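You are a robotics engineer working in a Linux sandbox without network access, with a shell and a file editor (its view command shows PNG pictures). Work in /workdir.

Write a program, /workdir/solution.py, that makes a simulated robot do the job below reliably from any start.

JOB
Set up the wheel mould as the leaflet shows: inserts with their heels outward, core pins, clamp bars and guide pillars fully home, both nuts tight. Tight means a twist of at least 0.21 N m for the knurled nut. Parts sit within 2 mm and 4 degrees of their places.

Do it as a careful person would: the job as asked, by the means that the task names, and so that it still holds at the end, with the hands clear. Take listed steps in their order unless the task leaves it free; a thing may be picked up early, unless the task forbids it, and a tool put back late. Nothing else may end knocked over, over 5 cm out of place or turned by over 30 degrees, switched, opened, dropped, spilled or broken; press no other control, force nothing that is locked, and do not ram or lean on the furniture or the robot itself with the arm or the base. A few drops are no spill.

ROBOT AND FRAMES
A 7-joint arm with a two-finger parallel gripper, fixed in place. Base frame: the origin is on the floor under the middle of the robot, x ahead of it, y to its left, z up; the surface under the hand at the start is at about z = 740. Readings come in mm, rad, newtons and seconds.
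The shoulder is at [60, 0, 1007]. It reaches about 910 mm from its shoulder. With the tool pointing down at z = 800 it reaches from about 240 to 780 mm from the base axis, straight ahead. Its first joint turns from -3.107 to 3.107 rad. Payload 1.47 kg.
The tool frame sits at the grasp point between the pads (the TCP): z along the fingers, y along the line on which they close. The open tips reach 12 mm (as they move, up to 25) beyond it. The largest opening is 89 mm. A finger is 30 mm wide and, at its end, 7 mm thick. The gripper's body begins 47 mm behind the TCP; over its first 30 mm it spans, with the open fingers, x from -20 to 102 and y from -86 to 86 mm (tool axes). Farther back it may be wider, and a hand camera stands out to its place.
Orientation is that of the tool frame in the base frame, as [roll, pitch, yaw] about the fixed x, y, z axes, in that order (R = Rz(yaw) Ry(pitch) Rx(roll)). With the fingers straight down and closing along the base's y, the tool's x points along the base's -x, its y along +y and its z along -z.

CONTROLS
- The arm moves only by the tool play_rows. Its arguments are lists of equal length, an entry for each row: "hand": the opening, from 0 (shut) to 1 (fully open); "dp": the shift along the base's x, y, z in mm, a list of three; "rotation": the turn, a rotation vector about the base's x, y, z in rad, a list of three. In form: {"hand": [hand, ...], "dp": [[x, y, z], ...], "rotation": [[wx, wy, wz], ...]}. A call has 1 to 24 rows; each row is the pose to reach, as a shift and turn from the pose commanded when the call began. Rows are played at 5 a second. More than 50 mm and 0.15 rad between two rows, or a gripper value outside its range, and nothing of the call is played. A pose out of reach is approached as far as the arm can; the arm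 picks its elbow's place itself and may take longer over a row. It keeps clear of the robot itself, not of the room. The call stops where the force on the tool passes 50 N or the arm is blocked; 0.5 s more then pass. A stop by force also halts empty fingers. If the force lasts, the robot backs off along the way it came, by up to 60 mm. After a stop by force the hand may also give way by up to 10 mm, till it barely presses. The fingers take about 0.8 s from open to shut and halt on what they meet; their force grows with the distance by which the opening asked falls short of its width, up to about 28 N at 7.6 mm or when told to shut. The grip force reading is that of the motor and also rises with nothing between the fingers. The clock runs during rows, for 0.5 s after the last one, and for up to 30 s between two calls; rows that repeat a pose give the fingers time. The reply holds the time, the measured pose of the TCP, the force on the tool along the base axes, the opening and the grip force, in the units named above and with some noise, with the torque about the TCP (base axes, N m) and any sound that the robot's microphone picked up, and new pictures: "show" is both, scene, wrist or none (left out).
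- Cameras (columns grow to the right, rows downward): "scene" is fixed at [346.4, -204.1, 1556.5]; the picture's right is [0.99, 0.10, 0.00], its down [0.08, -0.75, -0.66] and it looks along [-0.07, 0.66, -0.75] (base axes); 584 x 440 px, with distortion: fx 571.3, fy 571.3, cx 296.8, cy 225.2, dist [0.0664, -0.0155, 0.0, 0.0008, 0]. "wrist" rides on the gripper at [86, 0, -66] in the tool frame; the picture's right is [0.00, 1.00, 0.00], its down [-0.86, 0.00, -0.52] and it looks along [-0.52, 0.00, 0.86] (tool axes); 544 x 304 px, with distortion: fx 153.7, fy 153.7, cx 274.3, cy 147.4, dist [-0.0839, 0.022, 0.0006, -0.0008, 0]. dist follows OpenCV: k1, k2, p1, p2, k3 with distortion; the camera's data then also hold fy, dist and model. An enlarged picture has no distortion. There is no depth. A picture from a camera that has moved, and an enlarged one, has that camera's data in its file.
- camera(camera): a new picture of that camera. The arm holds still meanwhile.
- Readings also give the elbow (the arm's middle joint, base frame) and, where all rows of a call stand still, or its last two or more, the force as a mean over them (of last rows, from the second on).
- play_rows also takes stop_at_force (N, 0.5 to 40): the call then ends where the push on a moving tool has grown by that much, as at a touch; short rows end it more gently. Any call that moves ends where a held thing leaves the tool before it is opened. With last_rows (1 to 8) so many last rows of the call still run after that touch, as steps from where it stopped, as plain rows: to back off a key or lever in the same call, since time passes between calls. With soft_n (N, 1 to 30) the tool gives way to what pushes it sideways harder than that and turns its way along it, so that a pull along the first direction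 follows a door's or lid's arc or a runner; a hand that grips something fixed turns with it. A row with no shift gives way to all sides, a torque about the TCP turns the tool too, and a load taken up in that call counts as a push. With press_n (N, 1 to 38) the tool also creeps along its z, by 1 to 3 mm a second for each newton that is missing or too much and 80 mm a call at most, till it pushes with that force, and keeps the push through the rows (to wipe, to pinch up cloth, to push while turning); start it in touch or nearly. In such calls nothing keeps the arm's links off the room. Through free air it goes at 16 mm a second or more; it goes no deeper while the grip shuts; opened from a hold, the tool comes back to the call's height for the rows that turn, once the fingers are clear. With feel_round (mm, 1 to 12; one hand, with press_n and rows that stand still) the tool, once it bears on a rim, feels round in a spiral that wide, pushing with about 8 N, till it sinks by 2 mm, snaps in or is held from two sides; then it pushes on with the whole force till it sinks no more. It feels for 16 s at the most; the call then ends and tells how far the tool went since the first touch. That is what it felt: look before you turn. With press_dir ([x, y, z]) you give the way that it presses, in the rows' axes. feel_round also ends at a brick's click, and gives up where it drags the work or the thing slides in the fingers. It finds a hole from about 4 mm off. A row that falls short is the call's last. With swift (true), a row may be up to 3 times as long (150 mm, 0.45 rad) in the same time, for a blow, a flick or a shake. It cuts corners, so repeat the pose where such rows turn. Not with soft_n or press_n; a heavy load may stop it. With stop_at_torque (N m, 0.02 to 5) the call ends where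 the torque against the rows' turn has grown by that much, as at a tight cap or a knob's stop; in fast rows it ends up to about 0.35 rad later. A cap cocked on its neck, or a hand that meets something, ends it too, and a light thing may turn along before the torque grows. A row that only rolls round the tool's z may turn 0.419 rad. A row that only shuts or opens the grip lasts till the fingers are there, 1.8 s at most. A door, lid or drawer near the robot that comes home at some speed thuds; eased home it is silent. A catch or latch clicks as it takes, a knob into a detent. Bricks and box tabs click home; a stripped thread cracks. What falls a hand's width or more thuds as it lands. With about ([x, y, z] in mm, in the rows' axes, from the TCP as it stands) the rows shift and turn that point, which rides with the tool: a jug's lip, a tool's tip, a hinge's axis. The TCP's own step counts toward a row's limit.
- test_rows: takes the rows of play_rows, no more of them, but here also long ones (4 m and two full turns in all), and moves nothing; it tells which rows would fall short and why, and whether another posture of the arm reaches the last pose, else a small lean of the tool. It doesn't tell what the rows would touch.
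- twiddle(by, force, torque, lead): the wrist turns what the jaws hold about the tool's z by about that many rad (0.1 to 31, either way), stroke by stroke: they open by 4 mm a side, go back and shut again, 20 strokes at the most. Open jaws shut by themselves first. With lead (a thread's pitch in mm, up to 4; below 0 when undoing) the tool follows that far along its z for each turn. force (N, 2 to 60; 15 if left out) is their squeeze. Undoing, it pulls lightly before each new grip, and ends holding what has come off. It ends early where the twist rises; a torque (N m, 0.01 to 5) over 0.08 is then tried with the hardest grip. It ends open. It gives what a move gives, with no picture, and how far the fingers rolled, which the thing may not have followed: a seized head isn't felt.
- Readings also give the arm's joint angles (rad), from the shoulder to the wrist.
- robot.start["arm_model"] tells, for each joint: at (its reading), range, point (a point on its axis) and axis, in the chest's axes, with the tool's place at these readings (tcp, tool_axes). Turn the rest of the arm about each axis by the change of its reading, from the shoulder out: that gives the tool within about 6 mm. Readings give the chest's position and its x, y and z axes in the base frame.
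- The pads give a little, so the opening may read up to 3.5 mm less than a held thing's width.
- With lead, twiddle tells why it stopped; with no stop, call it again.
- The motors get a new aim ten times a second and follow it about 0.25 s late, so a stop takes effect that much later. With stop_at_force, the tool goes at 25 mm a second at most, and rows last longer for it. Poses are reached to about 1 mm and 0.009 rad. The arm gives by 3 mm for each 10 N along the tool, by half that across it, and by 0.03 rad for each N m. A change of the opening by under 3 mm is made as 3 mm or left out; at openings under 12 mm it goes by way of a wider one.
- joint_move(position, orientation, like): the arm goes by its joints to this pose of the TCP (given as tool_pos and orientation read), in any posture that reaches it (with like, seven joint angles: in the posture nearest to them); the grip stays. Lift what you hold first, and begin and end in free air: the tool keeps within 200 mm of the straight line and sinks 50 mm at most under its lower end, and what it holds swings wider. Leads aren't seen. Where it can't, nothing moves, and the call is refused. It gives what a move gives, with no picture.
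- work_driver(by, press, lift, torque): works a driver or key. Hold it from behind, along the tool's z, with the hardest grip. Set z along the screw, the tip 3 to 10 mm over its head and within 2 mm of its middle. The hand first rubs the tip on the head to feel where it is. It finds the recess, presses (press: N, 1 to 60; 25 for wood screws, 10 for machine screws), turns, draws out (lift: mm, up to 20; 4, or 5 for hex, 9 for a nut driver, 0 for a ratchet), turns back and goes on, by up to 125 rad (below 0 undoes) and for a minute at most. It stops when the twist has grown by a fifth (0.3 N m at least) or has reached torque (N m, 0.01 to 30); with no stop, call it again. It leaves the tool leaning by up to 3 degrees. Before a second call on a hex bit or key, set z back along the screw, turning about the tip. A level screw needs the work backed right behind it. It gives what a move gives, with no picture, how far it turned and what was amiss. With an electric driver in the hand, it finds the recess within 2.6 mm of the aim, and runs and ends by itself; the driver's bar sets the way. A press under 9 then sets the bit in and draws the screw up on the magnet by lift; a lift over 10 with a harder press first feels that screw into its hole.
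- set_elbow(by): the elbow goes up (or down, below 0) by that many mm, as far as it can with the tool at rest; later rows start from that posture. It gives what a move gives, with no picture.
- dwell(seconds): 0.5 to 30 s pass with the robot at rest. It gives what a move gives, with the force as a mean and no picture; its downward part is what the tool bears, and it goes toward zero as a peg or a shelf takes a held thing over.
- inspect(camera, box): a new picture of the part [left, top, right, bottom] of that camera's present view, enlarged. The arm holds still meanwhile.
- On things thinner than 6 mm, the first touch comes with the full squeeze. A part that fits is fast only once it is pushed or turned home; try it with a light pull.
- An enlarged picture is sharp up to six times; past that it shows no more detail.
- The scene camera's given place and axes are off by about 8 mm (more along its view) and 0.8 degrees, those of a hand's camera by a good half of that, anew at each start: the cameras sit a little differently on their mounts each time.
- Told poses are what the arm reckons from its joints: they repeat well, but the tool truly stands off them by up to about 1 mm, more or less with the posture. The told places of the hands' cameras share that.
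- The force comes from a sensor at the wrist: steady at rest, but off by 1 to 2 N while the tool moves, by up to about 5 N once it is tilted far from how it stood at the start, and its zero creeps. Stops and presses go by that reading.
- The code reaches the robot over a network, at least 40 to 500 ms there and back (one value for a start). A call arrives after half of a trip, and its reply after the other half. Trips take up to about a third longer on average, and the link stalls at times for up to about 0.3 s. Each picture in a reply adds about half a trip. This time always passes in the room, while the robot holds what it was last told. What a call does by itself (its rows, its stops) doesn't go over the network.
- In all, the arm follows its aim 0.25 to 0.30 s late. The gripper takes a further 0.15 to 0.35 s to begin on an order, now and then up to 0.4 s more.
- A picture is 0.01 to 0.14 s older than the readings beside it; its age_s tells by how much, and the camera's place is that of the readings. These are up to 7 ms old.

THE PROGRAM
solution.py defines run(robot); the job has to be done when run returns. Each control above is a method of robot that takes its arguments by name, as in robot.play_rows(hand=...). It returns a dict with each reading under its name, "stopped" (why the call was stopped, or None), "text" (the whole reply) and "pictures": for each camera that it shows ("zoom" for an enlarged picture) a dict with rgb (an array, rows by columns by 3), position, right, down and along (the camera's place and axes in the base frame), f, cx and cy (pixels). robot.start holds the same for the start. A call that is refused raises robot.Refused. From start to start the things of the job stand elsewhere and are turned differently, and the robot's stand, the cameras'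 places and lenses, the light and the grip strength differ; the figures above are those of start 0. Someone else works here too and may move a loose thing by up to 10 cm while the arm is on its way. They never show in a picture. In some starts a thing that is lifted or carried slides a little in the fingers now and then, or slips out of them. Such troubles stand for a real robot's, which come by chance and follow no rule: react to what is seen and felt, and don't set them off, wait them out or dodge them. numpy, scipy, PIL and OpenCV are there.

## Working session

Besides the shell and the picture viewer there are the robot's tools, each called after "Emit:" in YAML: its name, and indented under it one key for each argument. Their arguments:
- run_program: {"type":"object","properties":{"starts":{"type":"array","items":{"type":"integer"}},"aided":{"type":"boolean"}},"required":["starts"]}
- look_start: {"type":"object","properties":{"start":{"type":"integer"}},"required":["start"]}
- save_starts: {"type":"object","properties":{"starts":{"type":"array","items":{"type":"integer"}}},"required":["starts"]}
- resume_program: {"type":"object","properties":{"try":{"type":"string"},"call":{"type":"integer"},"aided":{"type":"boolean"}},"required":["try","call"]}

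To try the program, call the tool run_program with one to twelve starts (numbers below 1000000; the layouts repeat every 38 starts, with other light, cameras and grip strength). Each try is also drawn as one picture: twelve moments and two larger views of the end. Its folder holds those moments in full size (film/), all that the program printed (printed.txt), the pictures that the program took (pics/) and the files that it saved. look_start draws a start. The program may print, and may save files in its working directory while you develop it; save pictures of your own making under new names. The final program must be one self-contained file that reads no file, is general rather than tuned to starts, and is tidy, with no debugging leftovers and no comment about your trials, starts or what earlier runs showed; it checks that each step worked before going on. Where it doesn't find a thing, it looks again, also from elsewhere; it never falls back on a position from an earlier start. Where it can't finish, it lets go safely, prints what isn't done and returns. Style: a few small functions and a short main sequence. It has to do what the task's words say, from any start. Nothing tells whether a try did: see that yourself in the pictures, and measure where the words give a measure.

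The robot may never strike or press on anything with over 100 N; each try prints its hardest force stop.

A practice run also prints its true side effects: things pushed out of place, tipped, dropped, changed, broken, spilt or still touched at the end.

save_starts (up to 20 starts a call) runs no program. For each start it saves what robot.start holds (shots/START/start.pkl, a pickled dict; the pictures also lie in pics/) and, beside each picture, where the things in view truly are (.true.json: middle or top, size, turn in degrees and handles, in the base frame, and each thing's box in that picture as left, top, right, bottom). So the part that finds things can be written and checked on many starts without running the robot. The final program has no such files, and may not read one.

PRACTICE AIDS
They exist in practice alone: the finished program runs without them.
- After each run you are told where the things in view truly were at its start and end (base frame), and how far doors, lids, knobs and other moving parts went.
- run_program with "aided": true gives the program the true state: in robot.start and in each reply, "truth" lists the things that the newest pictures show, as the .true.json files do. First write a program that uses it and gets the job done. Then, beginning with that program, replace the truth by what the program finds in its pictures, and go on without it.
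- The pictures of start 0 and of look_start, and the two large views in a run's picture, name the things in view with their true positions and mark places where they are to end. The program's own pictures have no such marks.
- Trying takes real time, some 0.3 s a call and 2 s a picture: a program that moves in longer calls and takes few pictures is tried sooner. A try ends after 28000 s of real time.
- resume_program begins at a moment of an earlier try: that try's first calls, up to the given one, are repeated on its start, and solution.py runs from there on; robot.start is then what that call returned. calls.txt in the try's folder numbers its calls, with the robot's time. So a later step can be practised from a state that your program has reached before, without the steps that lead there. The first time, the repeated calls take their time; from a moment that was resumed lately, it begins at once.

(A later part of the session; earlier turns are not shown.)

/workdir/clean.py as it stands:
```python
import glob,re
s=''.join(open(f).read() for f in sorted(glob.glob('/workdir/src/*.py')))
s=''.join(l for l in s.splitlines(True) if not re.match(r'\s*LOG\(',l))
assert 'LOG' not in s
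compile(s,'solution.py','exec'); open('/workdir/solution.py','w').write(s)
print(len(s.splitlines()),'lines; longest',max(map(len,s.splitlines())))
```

View /workdir/v/a.png

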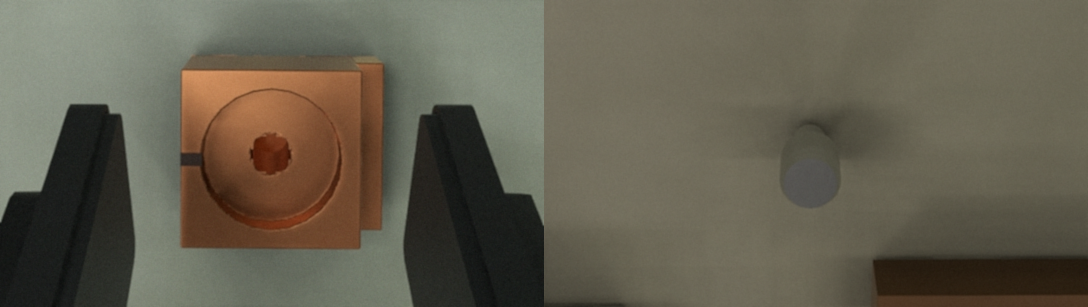

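```bash
cd /workdir && python3 clean.py && wc -l solution.py && python3 -c "import ast;ast.parse(open('solution.py').read())" && grep -n "open(\|pickle\|truth" solution.py | head; ls
```

```text
1493 lines; longest 119
1493 solution.py
D0.pkl
__pycache__
b.sh
c.py
cal.pkl
clean.py
cr2.py
crops.py
dev.py
dk.py
e1.py
ed.py
exp.py
exp1.py
exp2.py
exp3.py
exp4.py
lay.py
lib0.py
m1.py
m2.py
m3.py
mont.py
o1.txt
o2.txt
pics
rows.pkl
rp.py
runs
s.sh
shots
solution.py
src
src_013
src_016
src_019
src_025
src_028
src_031
src_032
st.py
start0
t1.py
t10.py
t11.py
t12.py
t13.py
t14.py
t15.py
t16.py
t17.py
t18.py
t19.py
t2.py
t20.py
t21.py
t22.py
t23.py
t24.py
t25.py
t26.py
t27.py
t28.py
t29.py
t3.py
t30.py
t31.py
t32.py
t33.py
t34.py
t35.py
t4.py
t5.py
t6.py
t7.py
t8.py
t9.py
t9n.py
util.py
v
vis0.py
```

Emit:
run_program:
  starts: [20,21,22,23,24,25,26,27,28,29]

```text
start 20: the program ran to its end; ended at 1374 s after 581 calls; force stops 0; side effects: none; picture: runs/033_start20/film.png
truly, at the start (base frame, mm): cavity insert middle [146.0, 636.0, 753.0], turned -103.0 degrees; core pin middle [459.0, 512.0, 755.0], turned -69.0 degrees; cavity insert middle [111.0, 460.0, 753.0], turned -65.0 degrees; core pin middle [182.0, 451.0, 755.0], turned -91.0 degrees; cavity insert middle [124.0, 746.0, 753.0], turned 150.0 degrees; core pin middle [373.0, 381.0, 755.0], turned 108.0 degrees; cavity insert middle [350.0, 613.0, 753.0], turned -32.0 degrees; core pin middle [224.0, 655.0, 755.0], turned 67.0 degrees; clamp bar middle [190.0, 354.0, 746.0], turned -149.0 degrees; guide pillar middle [131.0, 543.0, 775.0], turned -77.0 degrees; clamp bar middle [423.0, 264.0, 746.0], turned -60.0 degrees; guide pillar middle [89.0, 558.0, 775.0], turned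 -39.0 degrees; knurled nut middle [323.0, 357.0, 747.0], turned -26.0 degrees; knurled nut middle [242.0, 421.0, 747.0], turned -28.0 degrees
truly, at the end (base frame, mm): cavity insert middle [284.0, 484.0, 767.0], turned -45.0 degrees; core pin middle [245.0, 523.0, 775.0], turned -24.0 degrees; cavity insert middle [322.0, 522.0, 767.0], turned -45.0 degrees; core pin middle [320.0, 524.0, 775.0], turned -45.0 degrees; cavity insert middle [243.0, 525.0, 767.0], turned 135.0 degrees; core pin middle [282.0, 486.0, 775.0], turned -177.0 degrees; cavity insert middle [282.0, 563.0, 767.0], turned 135.0 degrees; core pin middle [284.0, 561.0, 775.0], turned 82.0 degrees; clamp bar middle [242.0, 564.0, 774.0], turned 134.0 degrees; guide pillar middle [374.0, 494.0, 779.0], turned -62.0 degrees; clamp bar middle [323.0, 483.0, 774.0], turned -45.0 degrees; guide pillar middle [192.0, 553.0, 779.0], turned 7.0 degrees; knurled nut middle [240.0, 566.0, 787.0], turned -95.0 degrees; knurled nut middle [325.0, 481.0, 787.0], turned -97.0 degrees; mould bolster middle [288.0, 529.0, 767.0], turned -45.0 degrees; core pin holder middle [456.0, 407.0, 750.0], turned -45.0 degrees
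The wheel mould is set up.

start 21: the program ran to its end; ended at 1231 s after 625 calls; force stops 0; side effects: none; picture: runs/033_start21/film.png
truly, at the start (base frame, mm): cavity insert middle [331.0, 415.0, 753.0], turned 106.0 degrees; core pin middle [415.0, 388.0, 755.0], turned -39.0 degrees; cavity insert middle [265.0, 622.0, 753.0], turned -134.0 degrees; core pin middle [669.0, 465.0, 755.0], turned 119.0 degrees; cavity insert middle [377.0, 634.0, 753.0], turned -132.0 degrees; core pin middle [791.0, 394.0, 755.0], turned -138.0 degrees; cavity insert middle [219.0, 681.0, 753.0], turned -99.0 degrees; core pin middle [719.0, 446.0, 755.0], turned -37.0 degrees; clamp bar middle [141.0, 574.0, 746.0], turned 132.0 degrees; guide pillar middle [268.0, 398.0, 775.0], turned -29.0 degrees; clamp bar middle [505.0, 303.0, 746.0], turned 122.0 degrees; guide pillar middle [352.0, 567.0, 775.0], turned -60.0 degrees; knurled nut middle [399.0, 312.0, 747.0], turned -134.0 degrees; knurled nut middle [574.0, 201.0, 747.0], turned 40.0 degrees
truly, at the end (base frame, mm): cavity insert middle [420.0, 489.0, 767.0], turned 135.0 degrees; core pin middle [422.0, 487.0, 775.0], turned -83.0 degrees; cavity insert middle [499.0, 487.0, 767.0], turned -45.0 degrees; core pin middle [497.0, 489.0, 775.0], turned -166.0 degrees; cavity insert middle [458.0, 528.0, 767.0], turned 135.0 degrees; core pin middle [458.0, 451.0, 775.0], turned -126.0 degrees; cavity insert middle [461.0, 449.0, 767.0], turned -45.0 degrees; core pin middle [461.0, 526.0, 775.0], turned -112.0 degrees; clamp bar middle [500.0, 448.0, 774.0], turned -45.0 degrees; guide pillar middle [551.0, 459.0, 779.0], turned -104.0 degrees; clamp bar middle [419.0, 529.0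, 774.0], turned 135.0 degrees; guide pillar middle [368.0, 517.0, 779.0], turned -15.0 degrees; knurled nut middle [417.0, 531.0, 787.0], turned 158.0 degrees; knurled nut middle [502.0, 446.0, 787.0], turned 2.0 degrees; mould bolster middle [465.0, 493.0, 767.0], turned -45.0 degrees; core pin holder middle [633.0, 371.0, 750.0], turned -45.0 degrees
The wheel mould is set up.

start 22: the program ran to its end; ended at 1369 s after 708 calls; force stops 0; side effects: none; picture: runs/033_start22/film.png
truly, at the start (base frame, mm): cavity insert middle [299.0, 667.0, 753.0], turned 134.0 degrees; core pin middle [166.0, 433.0, 755.0], turned -43.0 degrees; cavity insert middle [111.0, 703.0, 753.0], turned -108.0 degrees; core pin middle [496.0, 380.0, 755.0], turned 98.0 degrees; cavity insert middle [128.0, 783.0, 753.0], turned -114.0 degrees; core pin middle [536.0, 556.0, 755.0], turned -123.0 degrees; cavity insert middle [2.0, 555.0, 753.0], turned 128.0 degrees; core pin middle [133.0, 505.0, 755.0], turned -3.0 degrees; clamp bar middle [79.0, 490.0, 746.0], turned 51.0 degrees; guide pillar middle [146.0, 638.0, 775.0], turned -16.0 degrees; clamp bar middle [406.0, 522.0, 746.0], turned 142.0 degrees; guide pillar middle [111.0, 618.0, 775.0], turned -9.0 degrees; knurled nut middle [525.0, 426.0, 747.0], turned 117.0 degrees; knurled nut middle [239.0, 365.0, 747.0], turned 165.0 degrees; core pin holder middle [421.0, 442.0, 750.0], turned -45.0 degrees; battery cell middle [730.0, 51.0, 753.0], turned -45.0 degrees
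truly, at the end (base frame, mm): cavity insert middle [246.0, 598.0, 767.0], turned 135.0 degrees; core pin middle [284.0, 559.0, 775.0], turned 2.0 degrees; cavity insert middle [248.0, 519.0, 767.0], turned -45.0 degrees; core pin middle [246.0, 522.0, 775.0], turned 175.0 degrees; cavity insert middle [286.0, 557.0, 767.0], turned -45.0 degrees; core pin middle [210.0, 557.0, 775.0], turned -138.0 degrees; cavity insert middle [208.0, 560.0, 767.0], turned 135.0 degrees; core pin middle [248.0, 596.0, 775.0], turned 42.0 degrees; clamp bar middle [288.0, 518.0, 774.0], turned -45.0 degrees; guide pillar middle [338.0, 530.0, 779.0], turned 153.0 degrees; clamp bar middle [206.0, 599.0, 774.0], turned 134.0 degrees; guide pillar middle [156.0, 588.0, 779.0], turned 36.0 degrees; knurled nut middle [290.0, 516.0, 787.0], turned 167.0 degrees; knurled nut middle [205.0, 601.0, 787.0], turned -140.0 degrees; mould bolster middle [252.0, 564.0, 767.0], turned -45.0 degrees; core pin holder middle [421.0, 442.0, 750.0], turned -45.0 degrees
The wheel mould is set up.

start 23: the program ran to its end; ended at 1553 s after 770 calls; force stops 0; side effects: none; picture: runs/033_start23/film.png
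truly, at the start (base frame, mm): cavity insert middle [413.0, 272.0, 753.0], turned -150.0 degrees; core pin middle [558.0, 246.0, 755.0], turned 142.0 degrees; cavity insert middle [219.0, 631.0, 753.0], turned 35.0 degrees; core pin middle [653.0, 433.0, 755.0], turned -37.0 degrees; cavity insert middle [151.0, 587.0, 753.0], turned -4.0 degrees; core pin middle [400.0, 329.0, 755.0], turned -168.0 degrees; cavity insert middle [300.0, 562.0, 753.0], turned -94.0 degrees; core pin middle [496.0, 311.0, 755.0], turned -126.0 degrees; clamp bar middle [299.0, 375.0, 746.0], turned 30.0 degrees; guide pillar middle [239.0, 360.0, 775.0], turned -39.0 degrees; clamp bar middle [508.0, 183.0, 746.0], turned 170.0 degrees; guide pillar middle [203.0, 398.0, 775.0], turned -37.0 degrees; knurled nut middle [274.0, 301.0, 747.0], turned -122.0 degrees; knurled nut middle [703.0, 468.0, 747.0], turned -100.0 degrees; red tape gun middle [-19.0, 737.0, 769.0], turned -25.0 degrees; shipping label middle [120.0, 834.0, 815.0], turned -45.0 degrees
truly, at the end (base frame, mm): cavity insert middle [425.0, 413.0, 767.0], turned -45.0 degrees; core pin middle [462.0, 453.0, 775.0], turned -143.0 degrees; cavity insert middle [385.0, 454.0, 767.0], turned 135.0 degrees; core pin middle [426.0, 490.0, 775.0], turned -64.0 degrees; cavity insert middle [423.0, 492.0, 767.0], turned 135.0 degrees; core pin middle [387.0, 452.0, 775.0], turned 147.0 degrees; cavity insert middle [464.0, 451.0, 767.0], turned -45.0 degrees; core pin middle [423.0, 415.0, 775.0], turned -51.0 degrees; clamp bar middle [465.0, 412.0, 774.0], turned -45.0 degrees; guide pillar middle [516.0, 424.0, 779.0], turned -114.0 degrees; clamp bar middle [384.0, 494.0, 774.0], turned 134.0 degrees; guide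 pillar middle [333.0, 482.0, 779.0], turned 8.0 degrees; knurled nut middle [382.0, 495.0, 787.0], turned 147.0 degrees; knurled nut middle [467.0, 410.0, 787.0], turned -168.0 degrees; mould bolster middle [430.0, 458.0, 767.0], turned -45.0 degrees; mould leaflet middle [546.0, 692.0, 873.0], turned -36.0 degrees
The wheel mould is set up.

start 24: the program ran to its end; ended at 1197 s after 609 calls; force stops 0; side effects: none; picture: runs/033_start24/film.png
truly, at the start (base frame, mm): cavity insert middle [80.0, 540.0, 753.0], turned 180.0 degrees; core pin middle [474.0, 513.0, 755.0], turned 151.0 degrees; cavity insert middle [273.0, 700.0, 753.0], turned 72.0 degrees; core pin middle [319.0, 309.0, 755.0], turned 104.0 degrees; cavity insert middle [212.0, 553.0, 753.0], turned -129.0 degrees; core pin middle [476.0, 239.0, 755.0], turned 120.0 degrees; cavity insert middle [138.0, 420.0, 753.0], turned -125.0 degrees; core pin middle [554.0, 407.0, 755.0], turned 29.0 degrees; clamp bar middle [341.0, 199.0, 746.0], turned 56.0 degrees; guide pillar middle [264.0, 522.0, 775.0], turned -59.0 degrees; clamp bar middle [237.0, 363.0, 746.0], turned -26.0 degrees; guide pillar middle [166.0, 526.0, 775.0], turned -27.0 degrees; knurled nut middle [607.0, 373.0, 747.0], turned 34.0 degrees; knurled nut middle [532.0, 169.0, 747.0], turned -161.0 degrees; red tape gun middle [-54.0, 702.0, 769.0], turned -25.0 degrees; shipping label middle [85.0, 799.0, 815.0], turned -45.0 degrees
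truly, at the end (base frame, mm): cavity insert middle [428.0, 416.0, 767.0], turned -45.0 degrees; core pin middle [388.0, 380.0, 775.0], turned 106.0 degrees; cavity insert middle [349.0, 419.0, 767.0], turned 135.0 degrees; core pin middle [352.0, 417.0, 775.0], turned 59.0 degrees; cavity insert middle [387.0, 457.0, 767.0], turned 135.0 degrees; core pin middle [426.0, 418.0, 775.0], turned -165.0 degrees; cavity insert middle [390.0, 378.0, 767.0], turned -45.0 degrees; core pin middle [389.0, 455.0, 775.0], turned -16.0 degrees; clamp bar middle [349.0, 458.0, 774.0], turned 136.0 degrees; guide pillar middle [480.0, 388.0, 779.0], turned -44.0 degrees; clamp bar middle [429.0, 377.0, 774.0], turned -45.0 degrees; guide pillar middle [298.0, 446.0, 779.0], turned 18.0 degrees; knurled nut middle [431.0, 375.0, 787.0], turned 148.0 degrees; knurled nut middle [346.0, 460.0, 787.0], turned 157.0 degrees; mould bolster middle [394.0, 423.0, 767.0], turned -45.0 degrees; core pin holder middle [562.0, 301.0, 750.0], turned -45.0 degrees
The wheel mould is set up.

start 25: the program ran to its end; ended at 1108 s after 554 calls; force stops 0; side effects: none; picture: runs/033_start25/film.png
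truly, at the start (base frame, mm): cavity insert middle [171.0, 663.0, 753.0], turned -129.0 degrees; core pin middle [320.0, 172.0, 755.0], turned -89.0 degrees; cavity insert middle [158.0, 525.0, 753.0], turned 125.0 degrees; core pin middle [327.0, 278.0, 755.0], turned -112.0 degrees; cavity insert middle [312.0, 530.0, 753.0], turned 43.0 degrees; core pin middle [283.0, 268.0, 755.0], turned -36.0 degrees; cavity insert middle [63.0, 491.0, 753.0], turned 134.0 degrees; core pin middle [290.0, 325.0, 755.0], turned -128.0 degrees; clamp bar middle [205.0, 372.0, 746.0], turned 32.0 degrees; guide pillar middle [220.0, 460.0, 775.0], turned -49.0 degrees; clamp bar middle [111.0, 376.0, 746.0], turned 46.0 degrees; guide pillar middle [90.0, 548.0, 775.0], turned -64.0 degrees; knurled nut middle [449.0, 238.0, 747.0], turned 27.0 degrees; knurled nut middle [651.0, 414.0, 747.0], turned -172.0 degrees; core pin holder middle [527.0, 265.0, 750.0], turned -45.0 degrees; mould bolster middle [359.0, 387.0, 767.0], turned -45.0 degrees
truly, at the end (base frame, mm): cavity insert middle [354.0, 342.0, 767.0], turned -45.0 degrees; core pin middle [391.0, 383.0, 775.0], turned -14.0 degrees; cavity insert middle [314.0, 384.0, 767.0], turned 135.0 degrees; core pin middle [316.0, 381.0, 775.0], turned -157.0 degrees; cavity insert middle [352.0, 422.0, 767.0], turned 135.0 degrees; core pin middle [354.0, 420.0, 775.0], turned -81.0 degrees; cavity insert middle [393.0, 381.0, 767.0], turned -45.0 degrees; core pin middle [352.0, 345.0, 775.0], turned -173.0 degrees; clamp bar middle [394.0, 341.0, 774.0], turned -45.0 degrees; guide pillar middle [262.0, 411.0, 779.0], turned -4.0 degrees; clamp bar middle [312.0, 423.0, 774.0], turned 135.0 degrees; guide pillar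 middle [444.0, 353.0, 779.0], turned -169.0 degrees; knurled nut middle [396.0, 340.0, 787.0], turned 80.0 degrees; knurled nut middle [311.0, 424.0, 787.0], turned 59.0 degrees; mould bolster middle [359.0, 387.0, 767.0], turned -45.0 degrees; mould leaflet middle [490.0, 651.0, 873.0], turned -40.0 degrees
The wheel mould is set up.

start 26: the program ran to its end; ended at 1477 s after 611 calls; force stops 0; side effects: none; picture: runs/033_start26/film.png
truly, at the start (base frame, mm): cavity insert middle [311.0, 326.0, 753.0], turned 111.0 degrees; core pin middle [289.0, 270.0, 755.0], turned -119.0 degrees; cavity insert middle [4.0, 610.0, 753.0], turned -125.0 degrees; core pin middle [363.0, 355.0, 755.0], turned 14.0 degrees; cavity insert middle [430.0, 545.0, 753.0], turned 160.0 degrees; core pin middle [522.0, 434.0, 747.0], turned 156.0 degrees; cavity insert middle [152.0, 480.0, 753.0], turned -170.0 degrees; core pin middle [478.0, 226.0, 755.0], turned -126.0 degrees; clamp bar middle [198.0, 352.0, 746.0], turned -92.0 degrees; guide pillar middle [89.0, 435.0, 775.0], turned -36.0 degrees; clamp bar middle [416.0, 224.0, 746.0], turned 143.0 degrees; guide pillar middle [134.0, 558.0, 775.0], turned -77.0 degrees; knurled nut middle [558.0, 312.0, 747.0], turned 72.0 degrees; knurled nut middle [275.0, 382.0, 747.0], turned 141.0 degrees; mould bolster middle [323.0, 493.0, 767.0], turned -45.0 degrees; core pin holder middle [466.0, 390.0, 750.0], turned -22.0 degrees
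truly, at the end (base frame, mm): cavity insert middle [278.0, 489.0, 767.0], turned 135.0 degrees; core pin middle [319.0, 525.0, 775.0], turned -44.0 degrees; cavity insert middle [319.0, 449.0, 767.0], turned -45.0 degrees; core pin middle [355.0, 489.0, 775.0], turned -1.0 degrees; cavity insert middle [358.0, 487.0, 767.0], turned -45.0 degrees; core pin middle [317.0, 451.0, 775.0], turned -11.0 degrees; cavity insert middle [317.0, 527.0, 767.0], turned 135.0 degrees; core pin middle [280.0, 487.0, 775.0], turned -140.0 degrees; clamp bar middle [358.0, 447.0, 774.0], turned -45.0 degrees; guide pillar middle [227.0, 517.0, 779.0], turned -111.0 degrees; clamp bar middle [277.0, 529.0, 774.0], turned 135.0 degrees; guide pillar middle [409.0, 459.0, 779.0], turned -151.0 degrees; knurled nut middle [360.0, 446.0, 787.0], turned 118.0 degrees; knurled nut middle [276.0, 530.0, 787.0], turned 71.0 degrees; mould bolster middle [323.0, 493.0, 767.0], turned -45.0 degrees; core pin holder middle [466.0, 390.0, 750.0], turned -22.0 degrees
The wheel mould is set up.

start 27: the program ran to its end; ended at 1493 s after 696 calls; force stops 0; side effects: none; picture: runs/033_start27/film.png
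truly, at the start (base frame, mm): cavity insert middle [394.0, 580.0, 753.0], turned 131.0 degrees; core pin middle [514.0, 283.0, 755.0], turned -105.0 degrees; cavity insert middle [202.0, 618.0, 753.0], turned -133.0 degrees; core pin middle [443.0, 240.0, 755.0], turned -72.0 degrees; cavity insert middle [0.0, 555.0, 753.0], turned 145.0 degrees; core pin middle [324.0, 356.0, 755.0], turned 53.0 degrees; cavity insert middle [260.0, 692.0, 753.0], turned -81.0 degrees; core pin middle [597.0, 495.0, 755.0], turned 132.0 degrees; clamp bar middle [158.0, 732.0, 746.0], turned -136.0 degrees; guide pillar middle [163.0, 448.0, 775.0], turned -45.0 degrees; clamp bar middle [236.0, 348.0, 746.0], turned -178.0 degrees; guide pillar middle [96.0, 545.0, 775.0], turned -11.0 degrees; knurled nut middle [360.0, 294.0, 747.0], turned -170.0 degrees; knurled nut middle [414.0, 328.0, 747.0], turned -112.0 degrees; core pin holder middle [491.0, 371.0, 750.0], turned -45.0 degrees; mould bolster middle [323.0, 493.0, 767.0], turned -45.0 degrees
truly, at the end (base frame, mm): cavity insert middle [317.0, 528.0, 767.0], turned 135.0 degrees; core pin middle [281.0, 487.0, 775.0], turned -120.0 degrees; cavity insert middle [319.0, 449.0, 767.0], turned -45.0 degrees; core pin middle [319.0, 526.0, 775.0], turned -88.0 degrees; cavity insert middle [278.0, 489.0, 767.0], turned 135.0 degrees; core pin middle [317.0, 451.0, 775.0], turned 174.0 degrees; cavity insert middle [357.0, 487.0, 767.0], turned -45.0 degrees; core pin middle [355.0, 489.0, 775.0], turned 177.0 degrees; clamp bar middle [358.0, 447.0, 774.0], turned -45.0 degrees; clamp bar middle [278.0, 529.0, 774.0], turned 135.0 degrees; guide pillar middle [227.0, 517.0, 779.0], turned -86.0 degrees; knurled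 nut middle [360.0, 446.0, 787.0], turned 123.0 degrees; knurled nut middle [276.0, 530.0, 787.0], turned -54.0 degrees; mould bolster middle [323.0, 493.0, 767.0], turned -45.0 degrees; mould leaflet middle [455.0, 752.0, 873.0], turned -51.0 degrees; core pin holder middle [491.0, 371.0, 750.0], turned -45.0 degrees
The wheel mould is set up.

start 28: the program ran to its end; ended at 1975 s after 1072 calls; force stops 0; side effects: none; picture: runs/033_start28/film.png
truly, at the start (base frame, mm): cavity insert middle [310.0, 278.0, 753.0], turned -31.0 degrees; core pin middle [615.0, 348.0, 755.0], turned -42.0 degrees; cavity insert middle [228.0, 411.0, 753.0], turned 166.0 degrees; core pin middle [498.0, 245.0, 755.0], turned -84.0 degrees; cavity insert middle [187.0, 566.0, 753.0], turned -154.0 degrees; core pin middle [544.0, 224.0, 755.0], turned 58.0 degrees; cavity insert middle [55.0, 575.0, 753.0], turned 175.0 degrees; core pin middle [237.0, 303.0, 755.0], turned 164.0 degrees; clamp bar middle [167.0, 765.0, 746.0], turned 78.0 degrees; guide pillar middle [169.0, 489.0, 775.0], turned -37.0 degrees; clamp bar middle [465.0, 513.0, 746.0], turned -118.0 degrees; guide pillar middle [101.0, 473.0, 775.0], turned -84.0 degrees; knurled nut middle [181.0, 342.0, 747.0], turned 67.0 degrees; knurled nut middle [369.0, 249.0, 747.0], turned -169.0 degrees; mould bolster middle [359.0, 458.0, 767.0], turned -45.0 degrees
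truly, at the end (base frame, mm): cavity insert middle [314.0, 454.0, 767.0], turned 135.0 degrees; core pin middle [316.0, 452.0, 775.0], turned -64.0 degrees; cavity insert middle [393.0, 451.0, 767.0], turned -45.0 degrees; core pin middle [353.0, 416.0, 775.0], turned -9.0 degrees; cavity insert middle [355.0, 413.0, 767.0], turned -45.0 degrees; core pin middle [354.0, 490.0, 775.0], turned 135.0 degrees; cavity insert middle [352.0, 492.0, 767.0], turned 135.0 degrees; core pin middle [390.0, 454.0, 775.0], turned -153.0 degrees; clamp bar middle [167.0, 765.0, 746.0], turned 78.0 degrees; guide pillar middle [169.0, 489.0, 775.0], turned -37.0 degrees; clamp bar middle [394.0, 412.0, 774.0], turned -45.0 degrees; guide pillar middle [101.0, 473.0, 775.0], turned -84.0 degrees; knurled nut middle [181.0, 342.0, 747.0], turned 67.0 degrees; knurled nut middle [369.0, 249.0, 747.0], turned -169.0 degrees; shipping label middle [49.0, 834.0, 815.0], turned -45.0 degrees; red tape gun middle [-90.0, 737.0, 769.0], turned -25.0 degrees
Stopped, as the clamp bar is out of reach. Not fitted: 1 x clamp bar, 2 x knurled nut, 2 x guide pillar

start 29: the program ran to its end; ended at 1302 s after 611 calls; force stops 0; side effects: none; picture: runs/033_start29/film.png
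truly, at the start (base frame, mm): cavity insert middle [309.0, 368.0, 753.0], turned -37.0 degrees; core pin middle [595.0, -42.0, 755.0], turned 165.0 degrees; cavity insert middle [596.0, 285.0, 753.0], turned 42.0 degrees; core pin middle [275.0, -11.0, 755.0], turned -140.0 degrees; cavity insert middle [589.0, 186.0, 753.0], turned 7.0 degrees; core pin middle [359.0, -25.0, 755.0], turned -148.0 degrees; cavity insert middle [303.0, 298.0, 753.0], turned 96.0 degrees; core pin middle [612.0, 102.0, 755.0], turned 70.0 degrees; clamp bar middle [310.0, 119.0, 746.0], turned -103.0 degrees; guide pillar middle [379.0, 222.0, 775.0], turned -82.0 degrees; clamp bar middle [338.0, -175.0, 746.0], turned -51.0 degrees; guide pillar middle [439.0, 245.0, 775.0], turned -109.0 degrees; knurled nut middle [586.0, 15.0, 747.0], turned -144.0 degrees; knurled nut middle [555.0, -228.0, 747.0], turned -127.0 degrees; red tape gun middle [358.0, 584.0, 769.0], turned -70.0 degrees
truly, at the end (base frame, mm): cavity insert middle [443.0, 41.0, 767.0], turned -90.0 degrees; core pin middle [498.0, 96.0, 775.0], turned 75.0 degrees; cavity insert middle [497.0, 99.0, 767.0], turned 90.0 degrees; core pin middle [444.0, 96.0, 775.0], turned -51.0 degrees; cavity insert middle [443.0, 99.0, 767.0], turned 90.0 degrees; core pin middle [497.0, 44.0, 775.0], turned -87.0 degrees; cavity insert middle [497.0, 41.0, 767.0], turned -90.0 degrees; core pin middle [443.0, 44.0, 775.0], turned 70.0 degrees; clamp bar middle [470.0, 13.0, 774.0], turned -90.0 degrees; guide pillar middle [426.0, 155.0, 779.0], turned -142.0 degrees; clamp bar middle [470.0, 127.0, 774.0], turned 90.0 degrees; guide pillar middle [514.0, -15.0, 779.0], turned 161.0 degrees; knurled nut middle [470.0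, 130.0, 787.0], turned -137.0 degrees; knurled nut middle [470.0, 10.0, 787.0], turned -61.0 degrees; mould bolster middle [478.0, 70.0, 767.0], turned -90.0 degrees; mould leaflet middle [751.0, 115.0, 873.0], turned -95.0 degrees
The wheel mould is set up.
```

View /workdir/runs/033_start27/film.png

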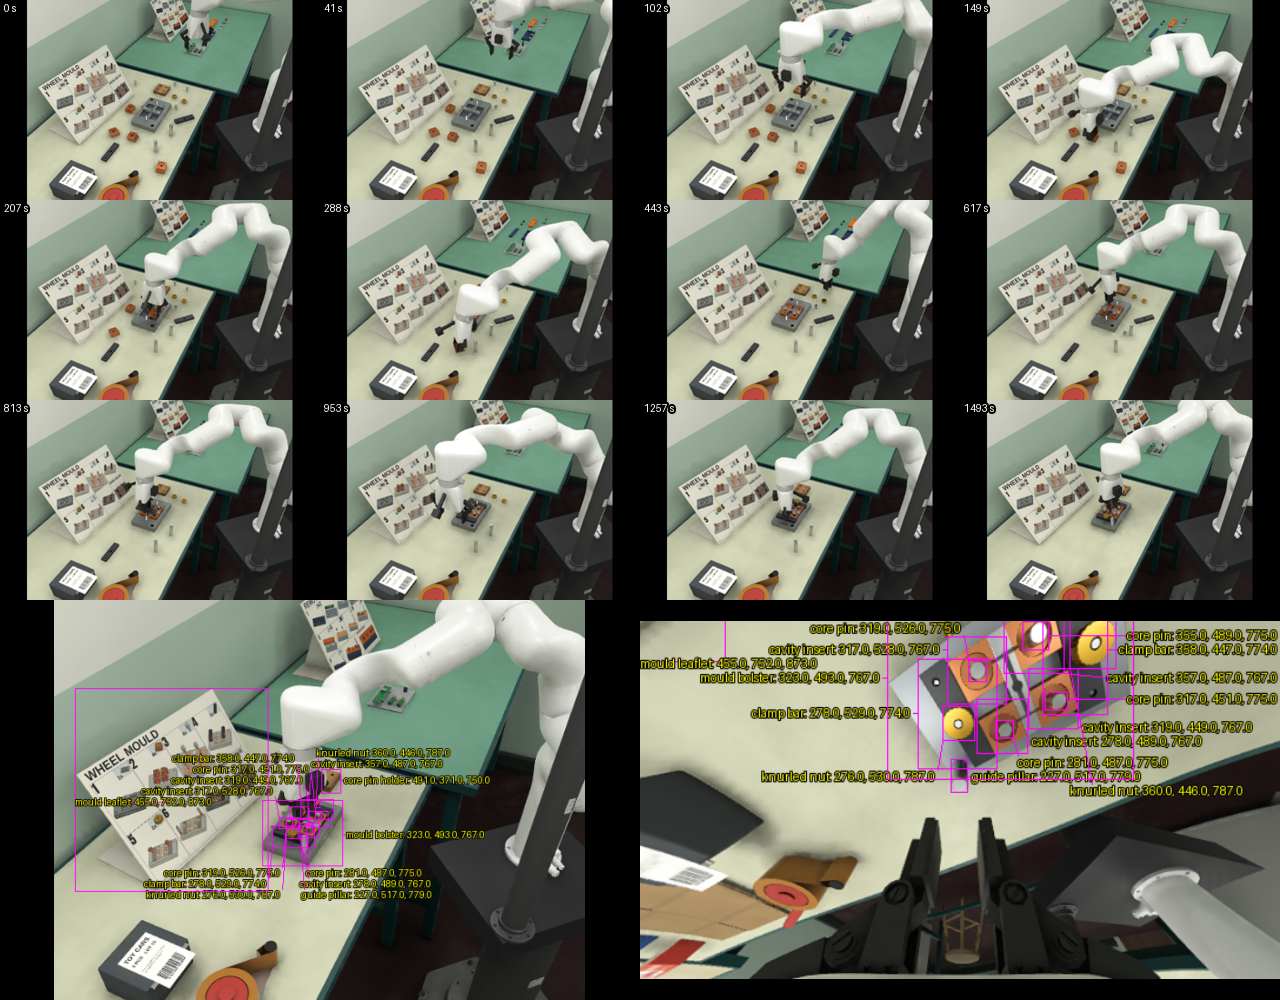

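View /workdir/runs/033_start28/film.png

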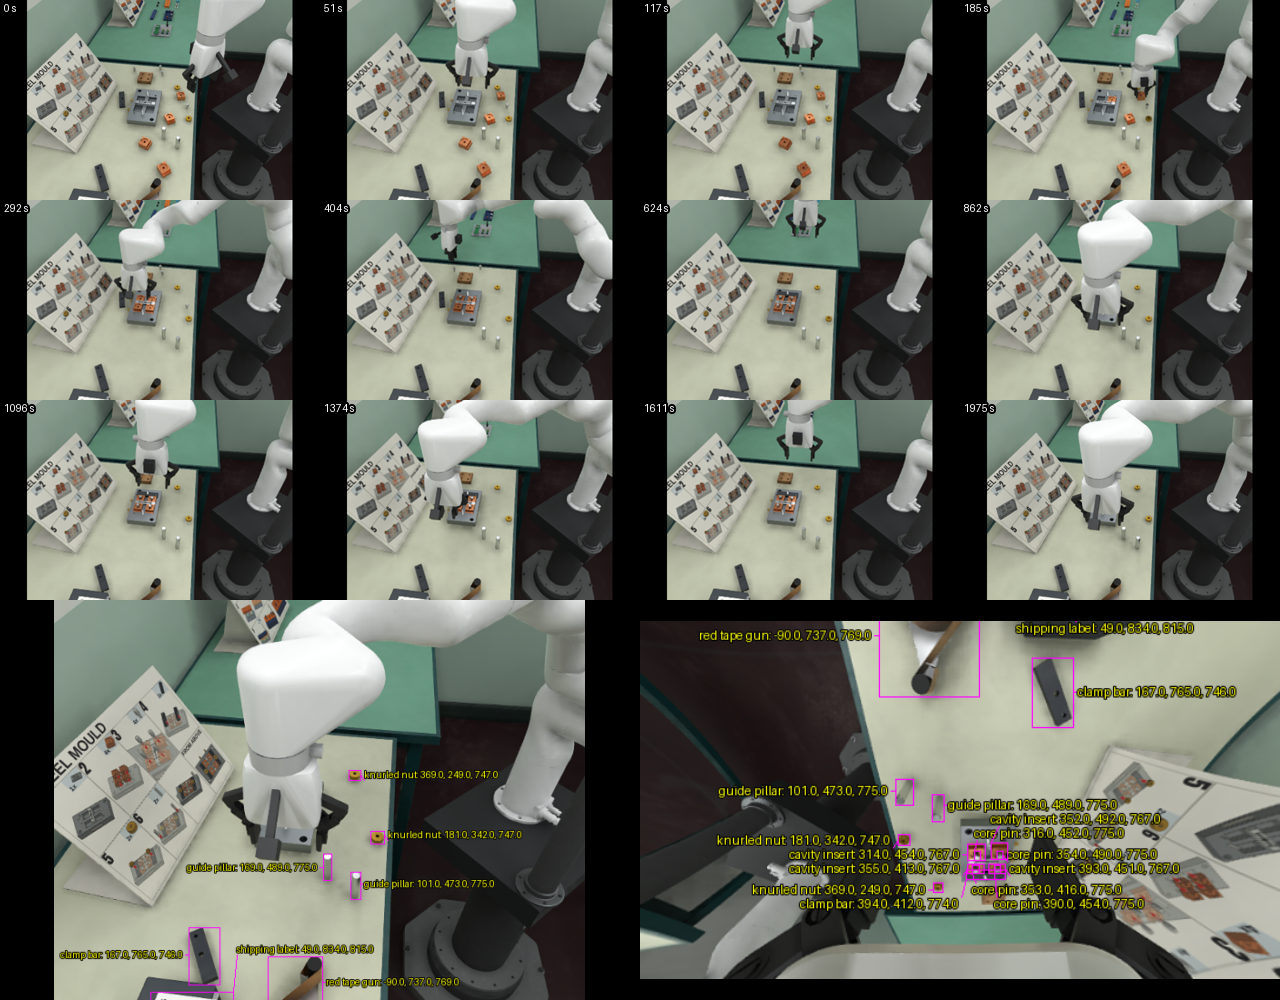

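```bash
cd /workdir && ls runs/033_start28 && cat runs/033_start28/printed.txt | tail -20 && tail -80 runs/033_start28/calls.txt | cut -c1-220
```

```text
calls.txt
film
film.png
pics
printed.txt
solution.py
Stopped, as the clamp bar is out of reach. Not fitted: 1 x clamp bar, 2 x knurled nut, 2 x guide pillar
993 1817.3 s play_rows
994 1818.6 s play_rows
995 1818.7 s inspect
996 1820.4 s play_rows
997 1821.6 s play_rows
998 1826.1 s play_rows
999 1827.2 s set_elbow
1000 1827.3 s inspect
1001 1828.5 s set_elbow
1002 1830.7 s play_rows
1003 1830.8 s inspect
1004 1832.9 s play_rows
1005 1833.0 s inspect
1006 1835.1 s play_rows
1007 1836.0 s set_elbow
1008 1836.2 s inspect
1009 1837.1 s set_elbow
1010 1842.6 s play_rows
1011 1844.6 s play_rows
1012 1844.7 s inspect
1013 1846.8 s play_rows
1014 1846.9 s inspect
1015 1849.0 s play_rows
1016 1849.1 s inspect
1017 1851.2 s play_rows
1018 1851.3 s inspect
1019 1861.7 s play_rows
1020 1862.7 s play_rows
1021 1868.2 s play_rows
1022 1870.2 s play_rows
1023 1870.3 s inspect
1024 1872.6 s play_rows
1025 1873.5 s set_elbow
1026 1873.6 s inspect
1027 1874.6 s set_elbow
1028 1876.7 s play_rows
1029 1877.6 s set_elbow
1030 1877.7 s inspect
1031 1878.7 s set_elbow
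1032 1880.8 s play_rows
1033 1881.9 s set_elbow
1034 1882.0 s inspect
1035 1882.9 s set_elbow
1036 1888.4 s play_rows
1037 1890.4 s play_rows
1038 1891.7 s set_elbow
1039 1891.8 s inspect
1040 1893.3 s set_elbow
1041 1895.3 s play_rows
1042 1895.4 s inspect
1043 1897.5 s play_rows
1044 1897.6 s inspect
1045 1899.7 s play_rows
1046 1899.8 s inspect
1047 1928.1 s play_rows
1048 1931.8 s play_rows
1049 1933.0 s play_rows
1050 1933.1 s inspect
1051 1935.0 s play_rows
1052 1936.2 s play_rows
1053 1940.7 s play_rows
1054 1940.8 s inspect
1055 1943.1 s play_rows
1056 1943.2 s inspect
1057 1945.3 s play_rows
1058 1945.4 s inspect
1059 1947.5 s play_rows
1060 1948.4 s set_elbow
1061 1948.5 s inspect
1062 1949.5 s set_elbow
1063 1955.0 s play_rows
1064 1957.0 s play_rows
1065 1957.1 s inspect
1066 1959.2 s play_rows
1067 1959.3 s inspect
1068 1961.4 s play_rows
1069 1961.5 s inspect
1070 1963.6 s play_rows
1071 1963.7 s inspect
1072 1974.5 s play_rows
```

```bash
cd /workdir && wc -l src/* && cat src/d_*.py
```

```text
  320 src/a_shapes.py
  293 src/b_vision.py
  182 src/c_arm.py
  259 src/d_bench.py
  154 src/e_plan.py
  305 src/f_job.py
 1513 total


# ---------------------------------------------------------------- knowing the bench

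STANDS = ((0, -60, 230, 215), (-40, -110, 200, 270), (40, 0, 210, 270))     # x, y, z and breadth of a survey
OVERVIEW = (0, -60, 230, 340)


def facing_away(pose):
    """The bolster's pose with its y away from the robot; its two ends are alike."""
    return pose if pose[:2, 1] @ pose[:2, 3] > 0 else pose @ flat(0, 0, 0, PI)


def bolster_in(view, near, span):
    """The bolster as one view shows it, whatever the camera's error."""
    found = [fit(BOLSTER, facing_away(guess.pose), [view], (8, 8, 8, 0.02, 0.02, 0.05), reaches=(6, 4, 2, 1))
             for guess in likely_places(BOLSTER, view, TABLE + BOLSTER.height, near[:2, 3], span, 3)]
    return max(found, key=lambda thing: thing.score, default=Thing(BOLSTER, near, 0))


def find_bolster(arm):
    """Looks where the first pictures suggest it, then all round."""
    z = TABLE + BOLSTER.height
    hints = [hint for picture in arm.robot.start["pictures"].values()
             for hint in likely_places(BOLSTER, View(picture), z, SHOULDER, 900, 2)]
    stations = [facing_away(hint.pose) for hint in sorted(hints, key=lambda hint: -hint.score)]
    stations += [flat(0, 0, z, bearing(arm.pose) + turn) @ flat(500, 0, 0, -PI / 2)
                 for turn in (0, -0.5, -1, -1.5, 0.5)]
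    for station in stations:
        with suppress(Cramped):
            arm.go(within_reach(station @ tool_at(30, -40, 260, PI)))
        found = bolster_in(arm.look(around(station, 200, 150)), station, 300)
        if found.score > 0.55:
            return flat(*found.pose[:2, 3], z, yaw_of(found.pose))
    raise Trouble("the bolster is not to be seen")


def agree(views, home):
    """The bolster's pose and the camera's seat on the hand that suit all views."""
    spread = np.array([20, 20, 0, 0, 0, 0.1, 5, 5, 5, 0.012, 0.012, 0.012])
    seen = [inv(view.pose) @ bolster_in(view, home, 130).pose for view in views]

    def misses(x):
        corners = around(shifted(home, x * spread), 100, 60)
        return np.concatenate([x] + [(around(shifted(view.told, (x * spread)[6:]) @ pose, 100, 60) - corners).ravel()
                                     for view, pose in zip(views, seen)])

    x = least_squares(misses, np.zeros(12), loss="soft_l1").x * spread
    for view in views:
        view.pose = shifted(view.told, x[6:])
    return fit(BOLSTER, shifted(home, x), views, (8, 8, 0, 0, 0, 0.05), reaches=(3, 2, 1, 0.7), mount=spread[6:])


def calibrate(arm):
    """Finds the bolster, and the seat of the hand's camera from several views of it."""
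    for _ in range(3):
        views, home = [], find_bolster(arm)
        for x, y, z, heading in [(30, -40, 180, PI), (-70, 0, 120, 0.75 * PI), (0, -60, 150, PI / 2),
                                 (-20, 30, 110, 0), (0, -60, 130, -PI / 4)]:
            with suppress(Cramped):
                arm.go(within_reach(home @ tool_at(x, y, z, heading)))
            views.append(arm.look(around(home, 115, 75)))
        bolster = agree(views, home)
        if bolster.score > 0.72:
            arm.mount = inv(views[0].told) @ views[0].pose
            return bolster, views
    raise Trouble("the views of the bolster do not agree")


class Bench:
    """What is known of the things on the bench."""

    def __init__(self, arm):
        self.arm, self.held = arm, None
        self.loose, self.doubted, self.filled, self.leaflet, self.felt = [], [], [], [], []
        self.stands, self.memory = cycle(STANDS), None
        self.bolster, views = calibrate(arm)
        self.survey(views)
        self.area = Delaunay([*self.bolster.bounds()[:, :2], *(thing.pose[:2, 3] for thing in self.loose)])

    def seat(self, kind, index):
        return Thing(kind, self.bolster.pose @ kind.seats[index])

    def vacant(self, kind):
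        return [index for index in range(len(kind.seats)) if (kind, index) not in self.filled]

    def waiting(self, kind):
        return [thing for thing in self.loose if thing.kind.part is kind]

    def lacks(self, kind):
        """Whether a part of this kind is unaccounted for."""
        return sum(not thing.among(self.doubted) for thing in self.waiting(kind)) < len(self.vacant(kind))

    def things(self):
        return [self.bolster] + [self.seat(*place) for place in self.filled] + self.loose

    def solids(self, but=None):
        return self.leaflet + self.felt + [
            solid for thing in self.things() if thing is not but for solid in thing.solids()]

    def inland(self, spots, radius):
        """Which points of a circle round each spot lie in the area where things have been seen."""
        return self.area.find_simplex(spots[..., None, :2] + ring(0, 0, 0, radius, 8)[:, :2]) >= 0

    def exposed(self, tool):
        """Whether the hand's camera would hang low outside the area that is known."""
        camera = apply(tool, (95, 0, -47))
        return camera[2] < TABLE + 65 and not self.inland(camera, 0).any()

    def way_to(self, goal):
        """The way that best keeps the hand off the leaflet and within reach."""
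        start, hand = self.arm.aim, skin(hand_solids(self.arm.opening))

        def ease(way):
            poses = [pose for a, b in zip([start] + way, way) for pose in self.arm.path(a, b, 45)]
            gap = distance(self.leaflet, np.vstack([apply(pose, hand) for pose in poses])).min()
            return min(gap // 4, 5) - min(3, sum(not reachable(pose) for pose in poses))

        detours = [[drawn_in(start, by), drawn_in(goal, by), goal] for by in (70, 150, 250)]
        return max([[goal], *detours, [plumb(start), plumb(goal), goal]], key=ease)

    def travel(self, goal, hang=25):
        """Goes up, across and down to the goal; the load hangs so far below the TCP."""
        arm, over = self.arm, at_height(goal, max(CLEAR + hang, goal[2, 3]))
        if arm.aim[2, 3] < CLEAR + hang - 1:
            arm.go(at_height(arm.aim, CLEAR + hang))
        arm.raise_elbow()
        try:
            arm.go(*self.way_to(over))
        except Cramped:
            arm.unwind()
            arm.go(*self.way_to(over))
        arm.raise_elbow()
        if over[2, 3] > goal[2, 3] + 0.1:
            arm.go(goal)

    def check_bolster(self, held=()):
        """Fits the bolster anew from where the hand is."""
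        view = self.arm.look(around(self.bolster.pose, 105, 67))
        found = refit(self.bolster, [view], self.solids(but=self.bolster) + list(held))
        LOG('bolster', found.score, (inv(self.bolster.pose) @ found.pose)[:2, 3])
        if found.score < 0.45:
            raise Trouble("the bolster is not where it was")
        self.bolster = found

    def doubt(self, thing, why="is not where it was"):
        """Strikes a thing off the list, and so calls for a new survey."""
        self.loose.remove(thing)
        self.doubted.append(thing)
        raise Trouble(f"the {thing.kind.name} {why}")

    def check_around(self, target):
        """Makes sure that what stood round the target has not been moved."""
        view = self.arm.look(around(target.pose, 120, 120))
        for thing in self.loose:
            near = thing is not target and apart(thing.pose, target.pose) < 130
            if near and not thing.kind.upright and not thing.among(self.doubted):
                shown = view.sees(apply(thing.pose, thing.kind.patch[:, :3]), self.solids()).all()
                if shown and refit(thing, [view], self.solids(but=thing)).score < 0.2:
                    self.doubt(thing)

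    def proud(self, kind, index):
        """How far above this seat a close look shows a part to stand; None if it shows none."""
        seat = self.seat(kind, index)
        view = self.arm.look(seat.bounds(12))
        for guess in (0, 6, 12, 18):
            found = fit(kind, raised(seat.pose, guess), [view], (1.5, 1.5, 4, 0, 0, 0.02), reaches=CLOSE)
            LOG('SEATED', kind.name, index, found.score, (inv(seat.pose) @ found.pose)[:3, 3], darkness(found, view))
            if confirmed(found, view) and apart(found.pose, seat.pose) < 2.5:
                return found.pose[2, 3] - seat.pose[2, 3]
        return None

    def tiles(self, ahead, side, height, width):
        """Pictures of the bench, strip by strip."""
        home = self.bolster.pose @ flat(ahead, 0, 0)
        self.arm.grip(FULL_OPENING)
        for x, heading in [(-290, 0), (-110, 0), (50, 0), (210, 0), (230, PI), (60, PI), (-110, PI), (-270, PI)]:
            with suppress(Cramped):
                self.travel(within_reach(home @ tool_at(x, side, height, heading)))
            yield self.arm.look(around(home @ flat(x, 0, -15), 135, width))

    def memorize(self):
        self.memory = list(self.tiles(*OVERVIEW)), self.things()

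    def stray(self, kind):
        """A cloud of points on what may be a part, which has turned up among the things since they were memorized."""
        (befores, then), now = self.memory, self.things()
        come_or_gone = [solid for these, those in ((then, now), (now, then))
                        for thing in these if not thing.among(those) for solid in thing.solids()]
        volume = sum(8 * half.prod() for _, half, _ in kind.solids)
        clouds = changes(befores, list(self.tiles(*OVERVIEW)), self.solids(), come_or_gone, volume / 4)
        LOG('stray', [(len(c), c.mean(0).round().tolist()) for c in sorted(clouds, key=len)[::-1][:3]])
        return max((cloud for cloud in clouds if self.inland(cloud.mean(0), 50).any()), key=len, default=None)

    def survey(self, earlier=()):
        """Looks over the bench, each time from other places, and lists the loose things."""
        views, self.views = list(earlier), []
        for tile in self.tiles(*next(self.stands)):
            self.views.append(tile)
            if not self.leaflet:
                views.append(self.arm.look())
        if not self.leaflet and (leaflet := find_leaflet(views + self.views)):
            self.leaflet = leaflet.solids()
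        self.tint = np.median(np.vstack([tile.rgb.reshape(-1, 3) for tile in self.views]), axis=0)
        if earlier:
            self.loose = self.pick_out(self.standing(STEPS))
        else:
            self.follow_bolster()
            self.loose = self.pick_out(self.lying() + self.standing((*STEPS, UPTURNED, *TUMBLED)))
        LOG('survey', len(self.loose), [t.kind.name[-3:] + '%.2f' % t.score for t in self.loose[-4:]])

    def follow_bolster(self):
        """Notices if the bolster has been moved."""
        found = max((bolster_in(view, self.bolster.pose, 220) for view in self.views), key=lambda seen: seen.score)
        LOG('follow', found.score, (inv(self.bolster.pose) @ found.pose)[:3, 3])
        if found.score > 0.45 and apart(found.pose, self.bolster.pose) > 4:
            self.bolster = Thing(BOLSTER, flat(*found.pose[:2, 3], TABLE + BOLSTER.height, yaw_of(found.pose)))

    def lying(self):
        """The pins and pillars on their sides on which several views agree."""
        seen = [thing for view in self.views
                for thing in lying_in(view, self.tint, view.middle, 300, self.bolster.solids())]
        votes = [sum(other.score for other in seen if other.kind is thing.kind and apart(other.pose, thing.pose) < 5
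                     and abs(other.pose[:2, 0] @ thing.pose[:2, 0]) > 0.95) for thing in seen]
        return [Thing(thing.kind, thing.pose, vote + thing.score) for thing, vote in zip(seen, votes) if vote > 1.4]

    def standing(self, kinds):
        """Standing things, each rated by all views together and by the two that bear it out best."""
        guesses, rated, taken = [], [], self.leaflet + self.bolster.solids()
        for view, kind in product(self.views, [HOLDER] + [kind for kind in kinds if self.vacant(kind.part)]):
            guesses += [best_twin(guess, view) for guess in rough_places(kind, view, self.tint)
                        if not overlaps(guess, taken)]
        for guess in sorted(guesses, key=lambda guess: -guess.score):
            if guess.score > 0.5 and not overlaps(guess, taken) and not guess.among(rated):
                scores = sorted(refit(guess, [view], taken).score for view in self.views)
                joint = refit(guess, self.views, taken, 5)
                rated.append(Thing(guess.kind, joint.pose, (joint.score + np.mean(scores[-2:])) / 2))
        return rated

    def pick_out(self, candidates):
        """The likeliest candidates that leave each other room, no more of a kind than are still loose."""
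        def credit(thing):
            return thing.score + 0.15 * thing.among(self.loose)

        chosen, taken = [], self.leaflet + self.bolster.solids()
        wanted = {kind: len(self.vacant(kind)) for kind in STEPS} | {HOLDER: 1}
        for thing in sorted(candidates + [replace(old, score=0.46) for old in self.loose], key=credit, reverse=True):
            if (credit(thing) > 0.6 and wanted[thing.kind.part] and not overlaps(thing, taken)
                    and norm(thing.pose[:2, 3] - SHOULDER[:2]) < 850
                    and all(apart(thing.pose, other.pose) > 9 for other in chosen)):
                wanted[thing.kind.part] -= 1
                taken += thing.solids()
                chosen.append(thing)
        return chosen


def overlaps(thing, solids):
    foot = apply(at_height(thing.pose, TABLE + 6), thing.kind.edges[:, :3] * (1, 1, 0))
    return distance(solids, foot).min() < (-4 if thing.kind in LYING else -1)
```

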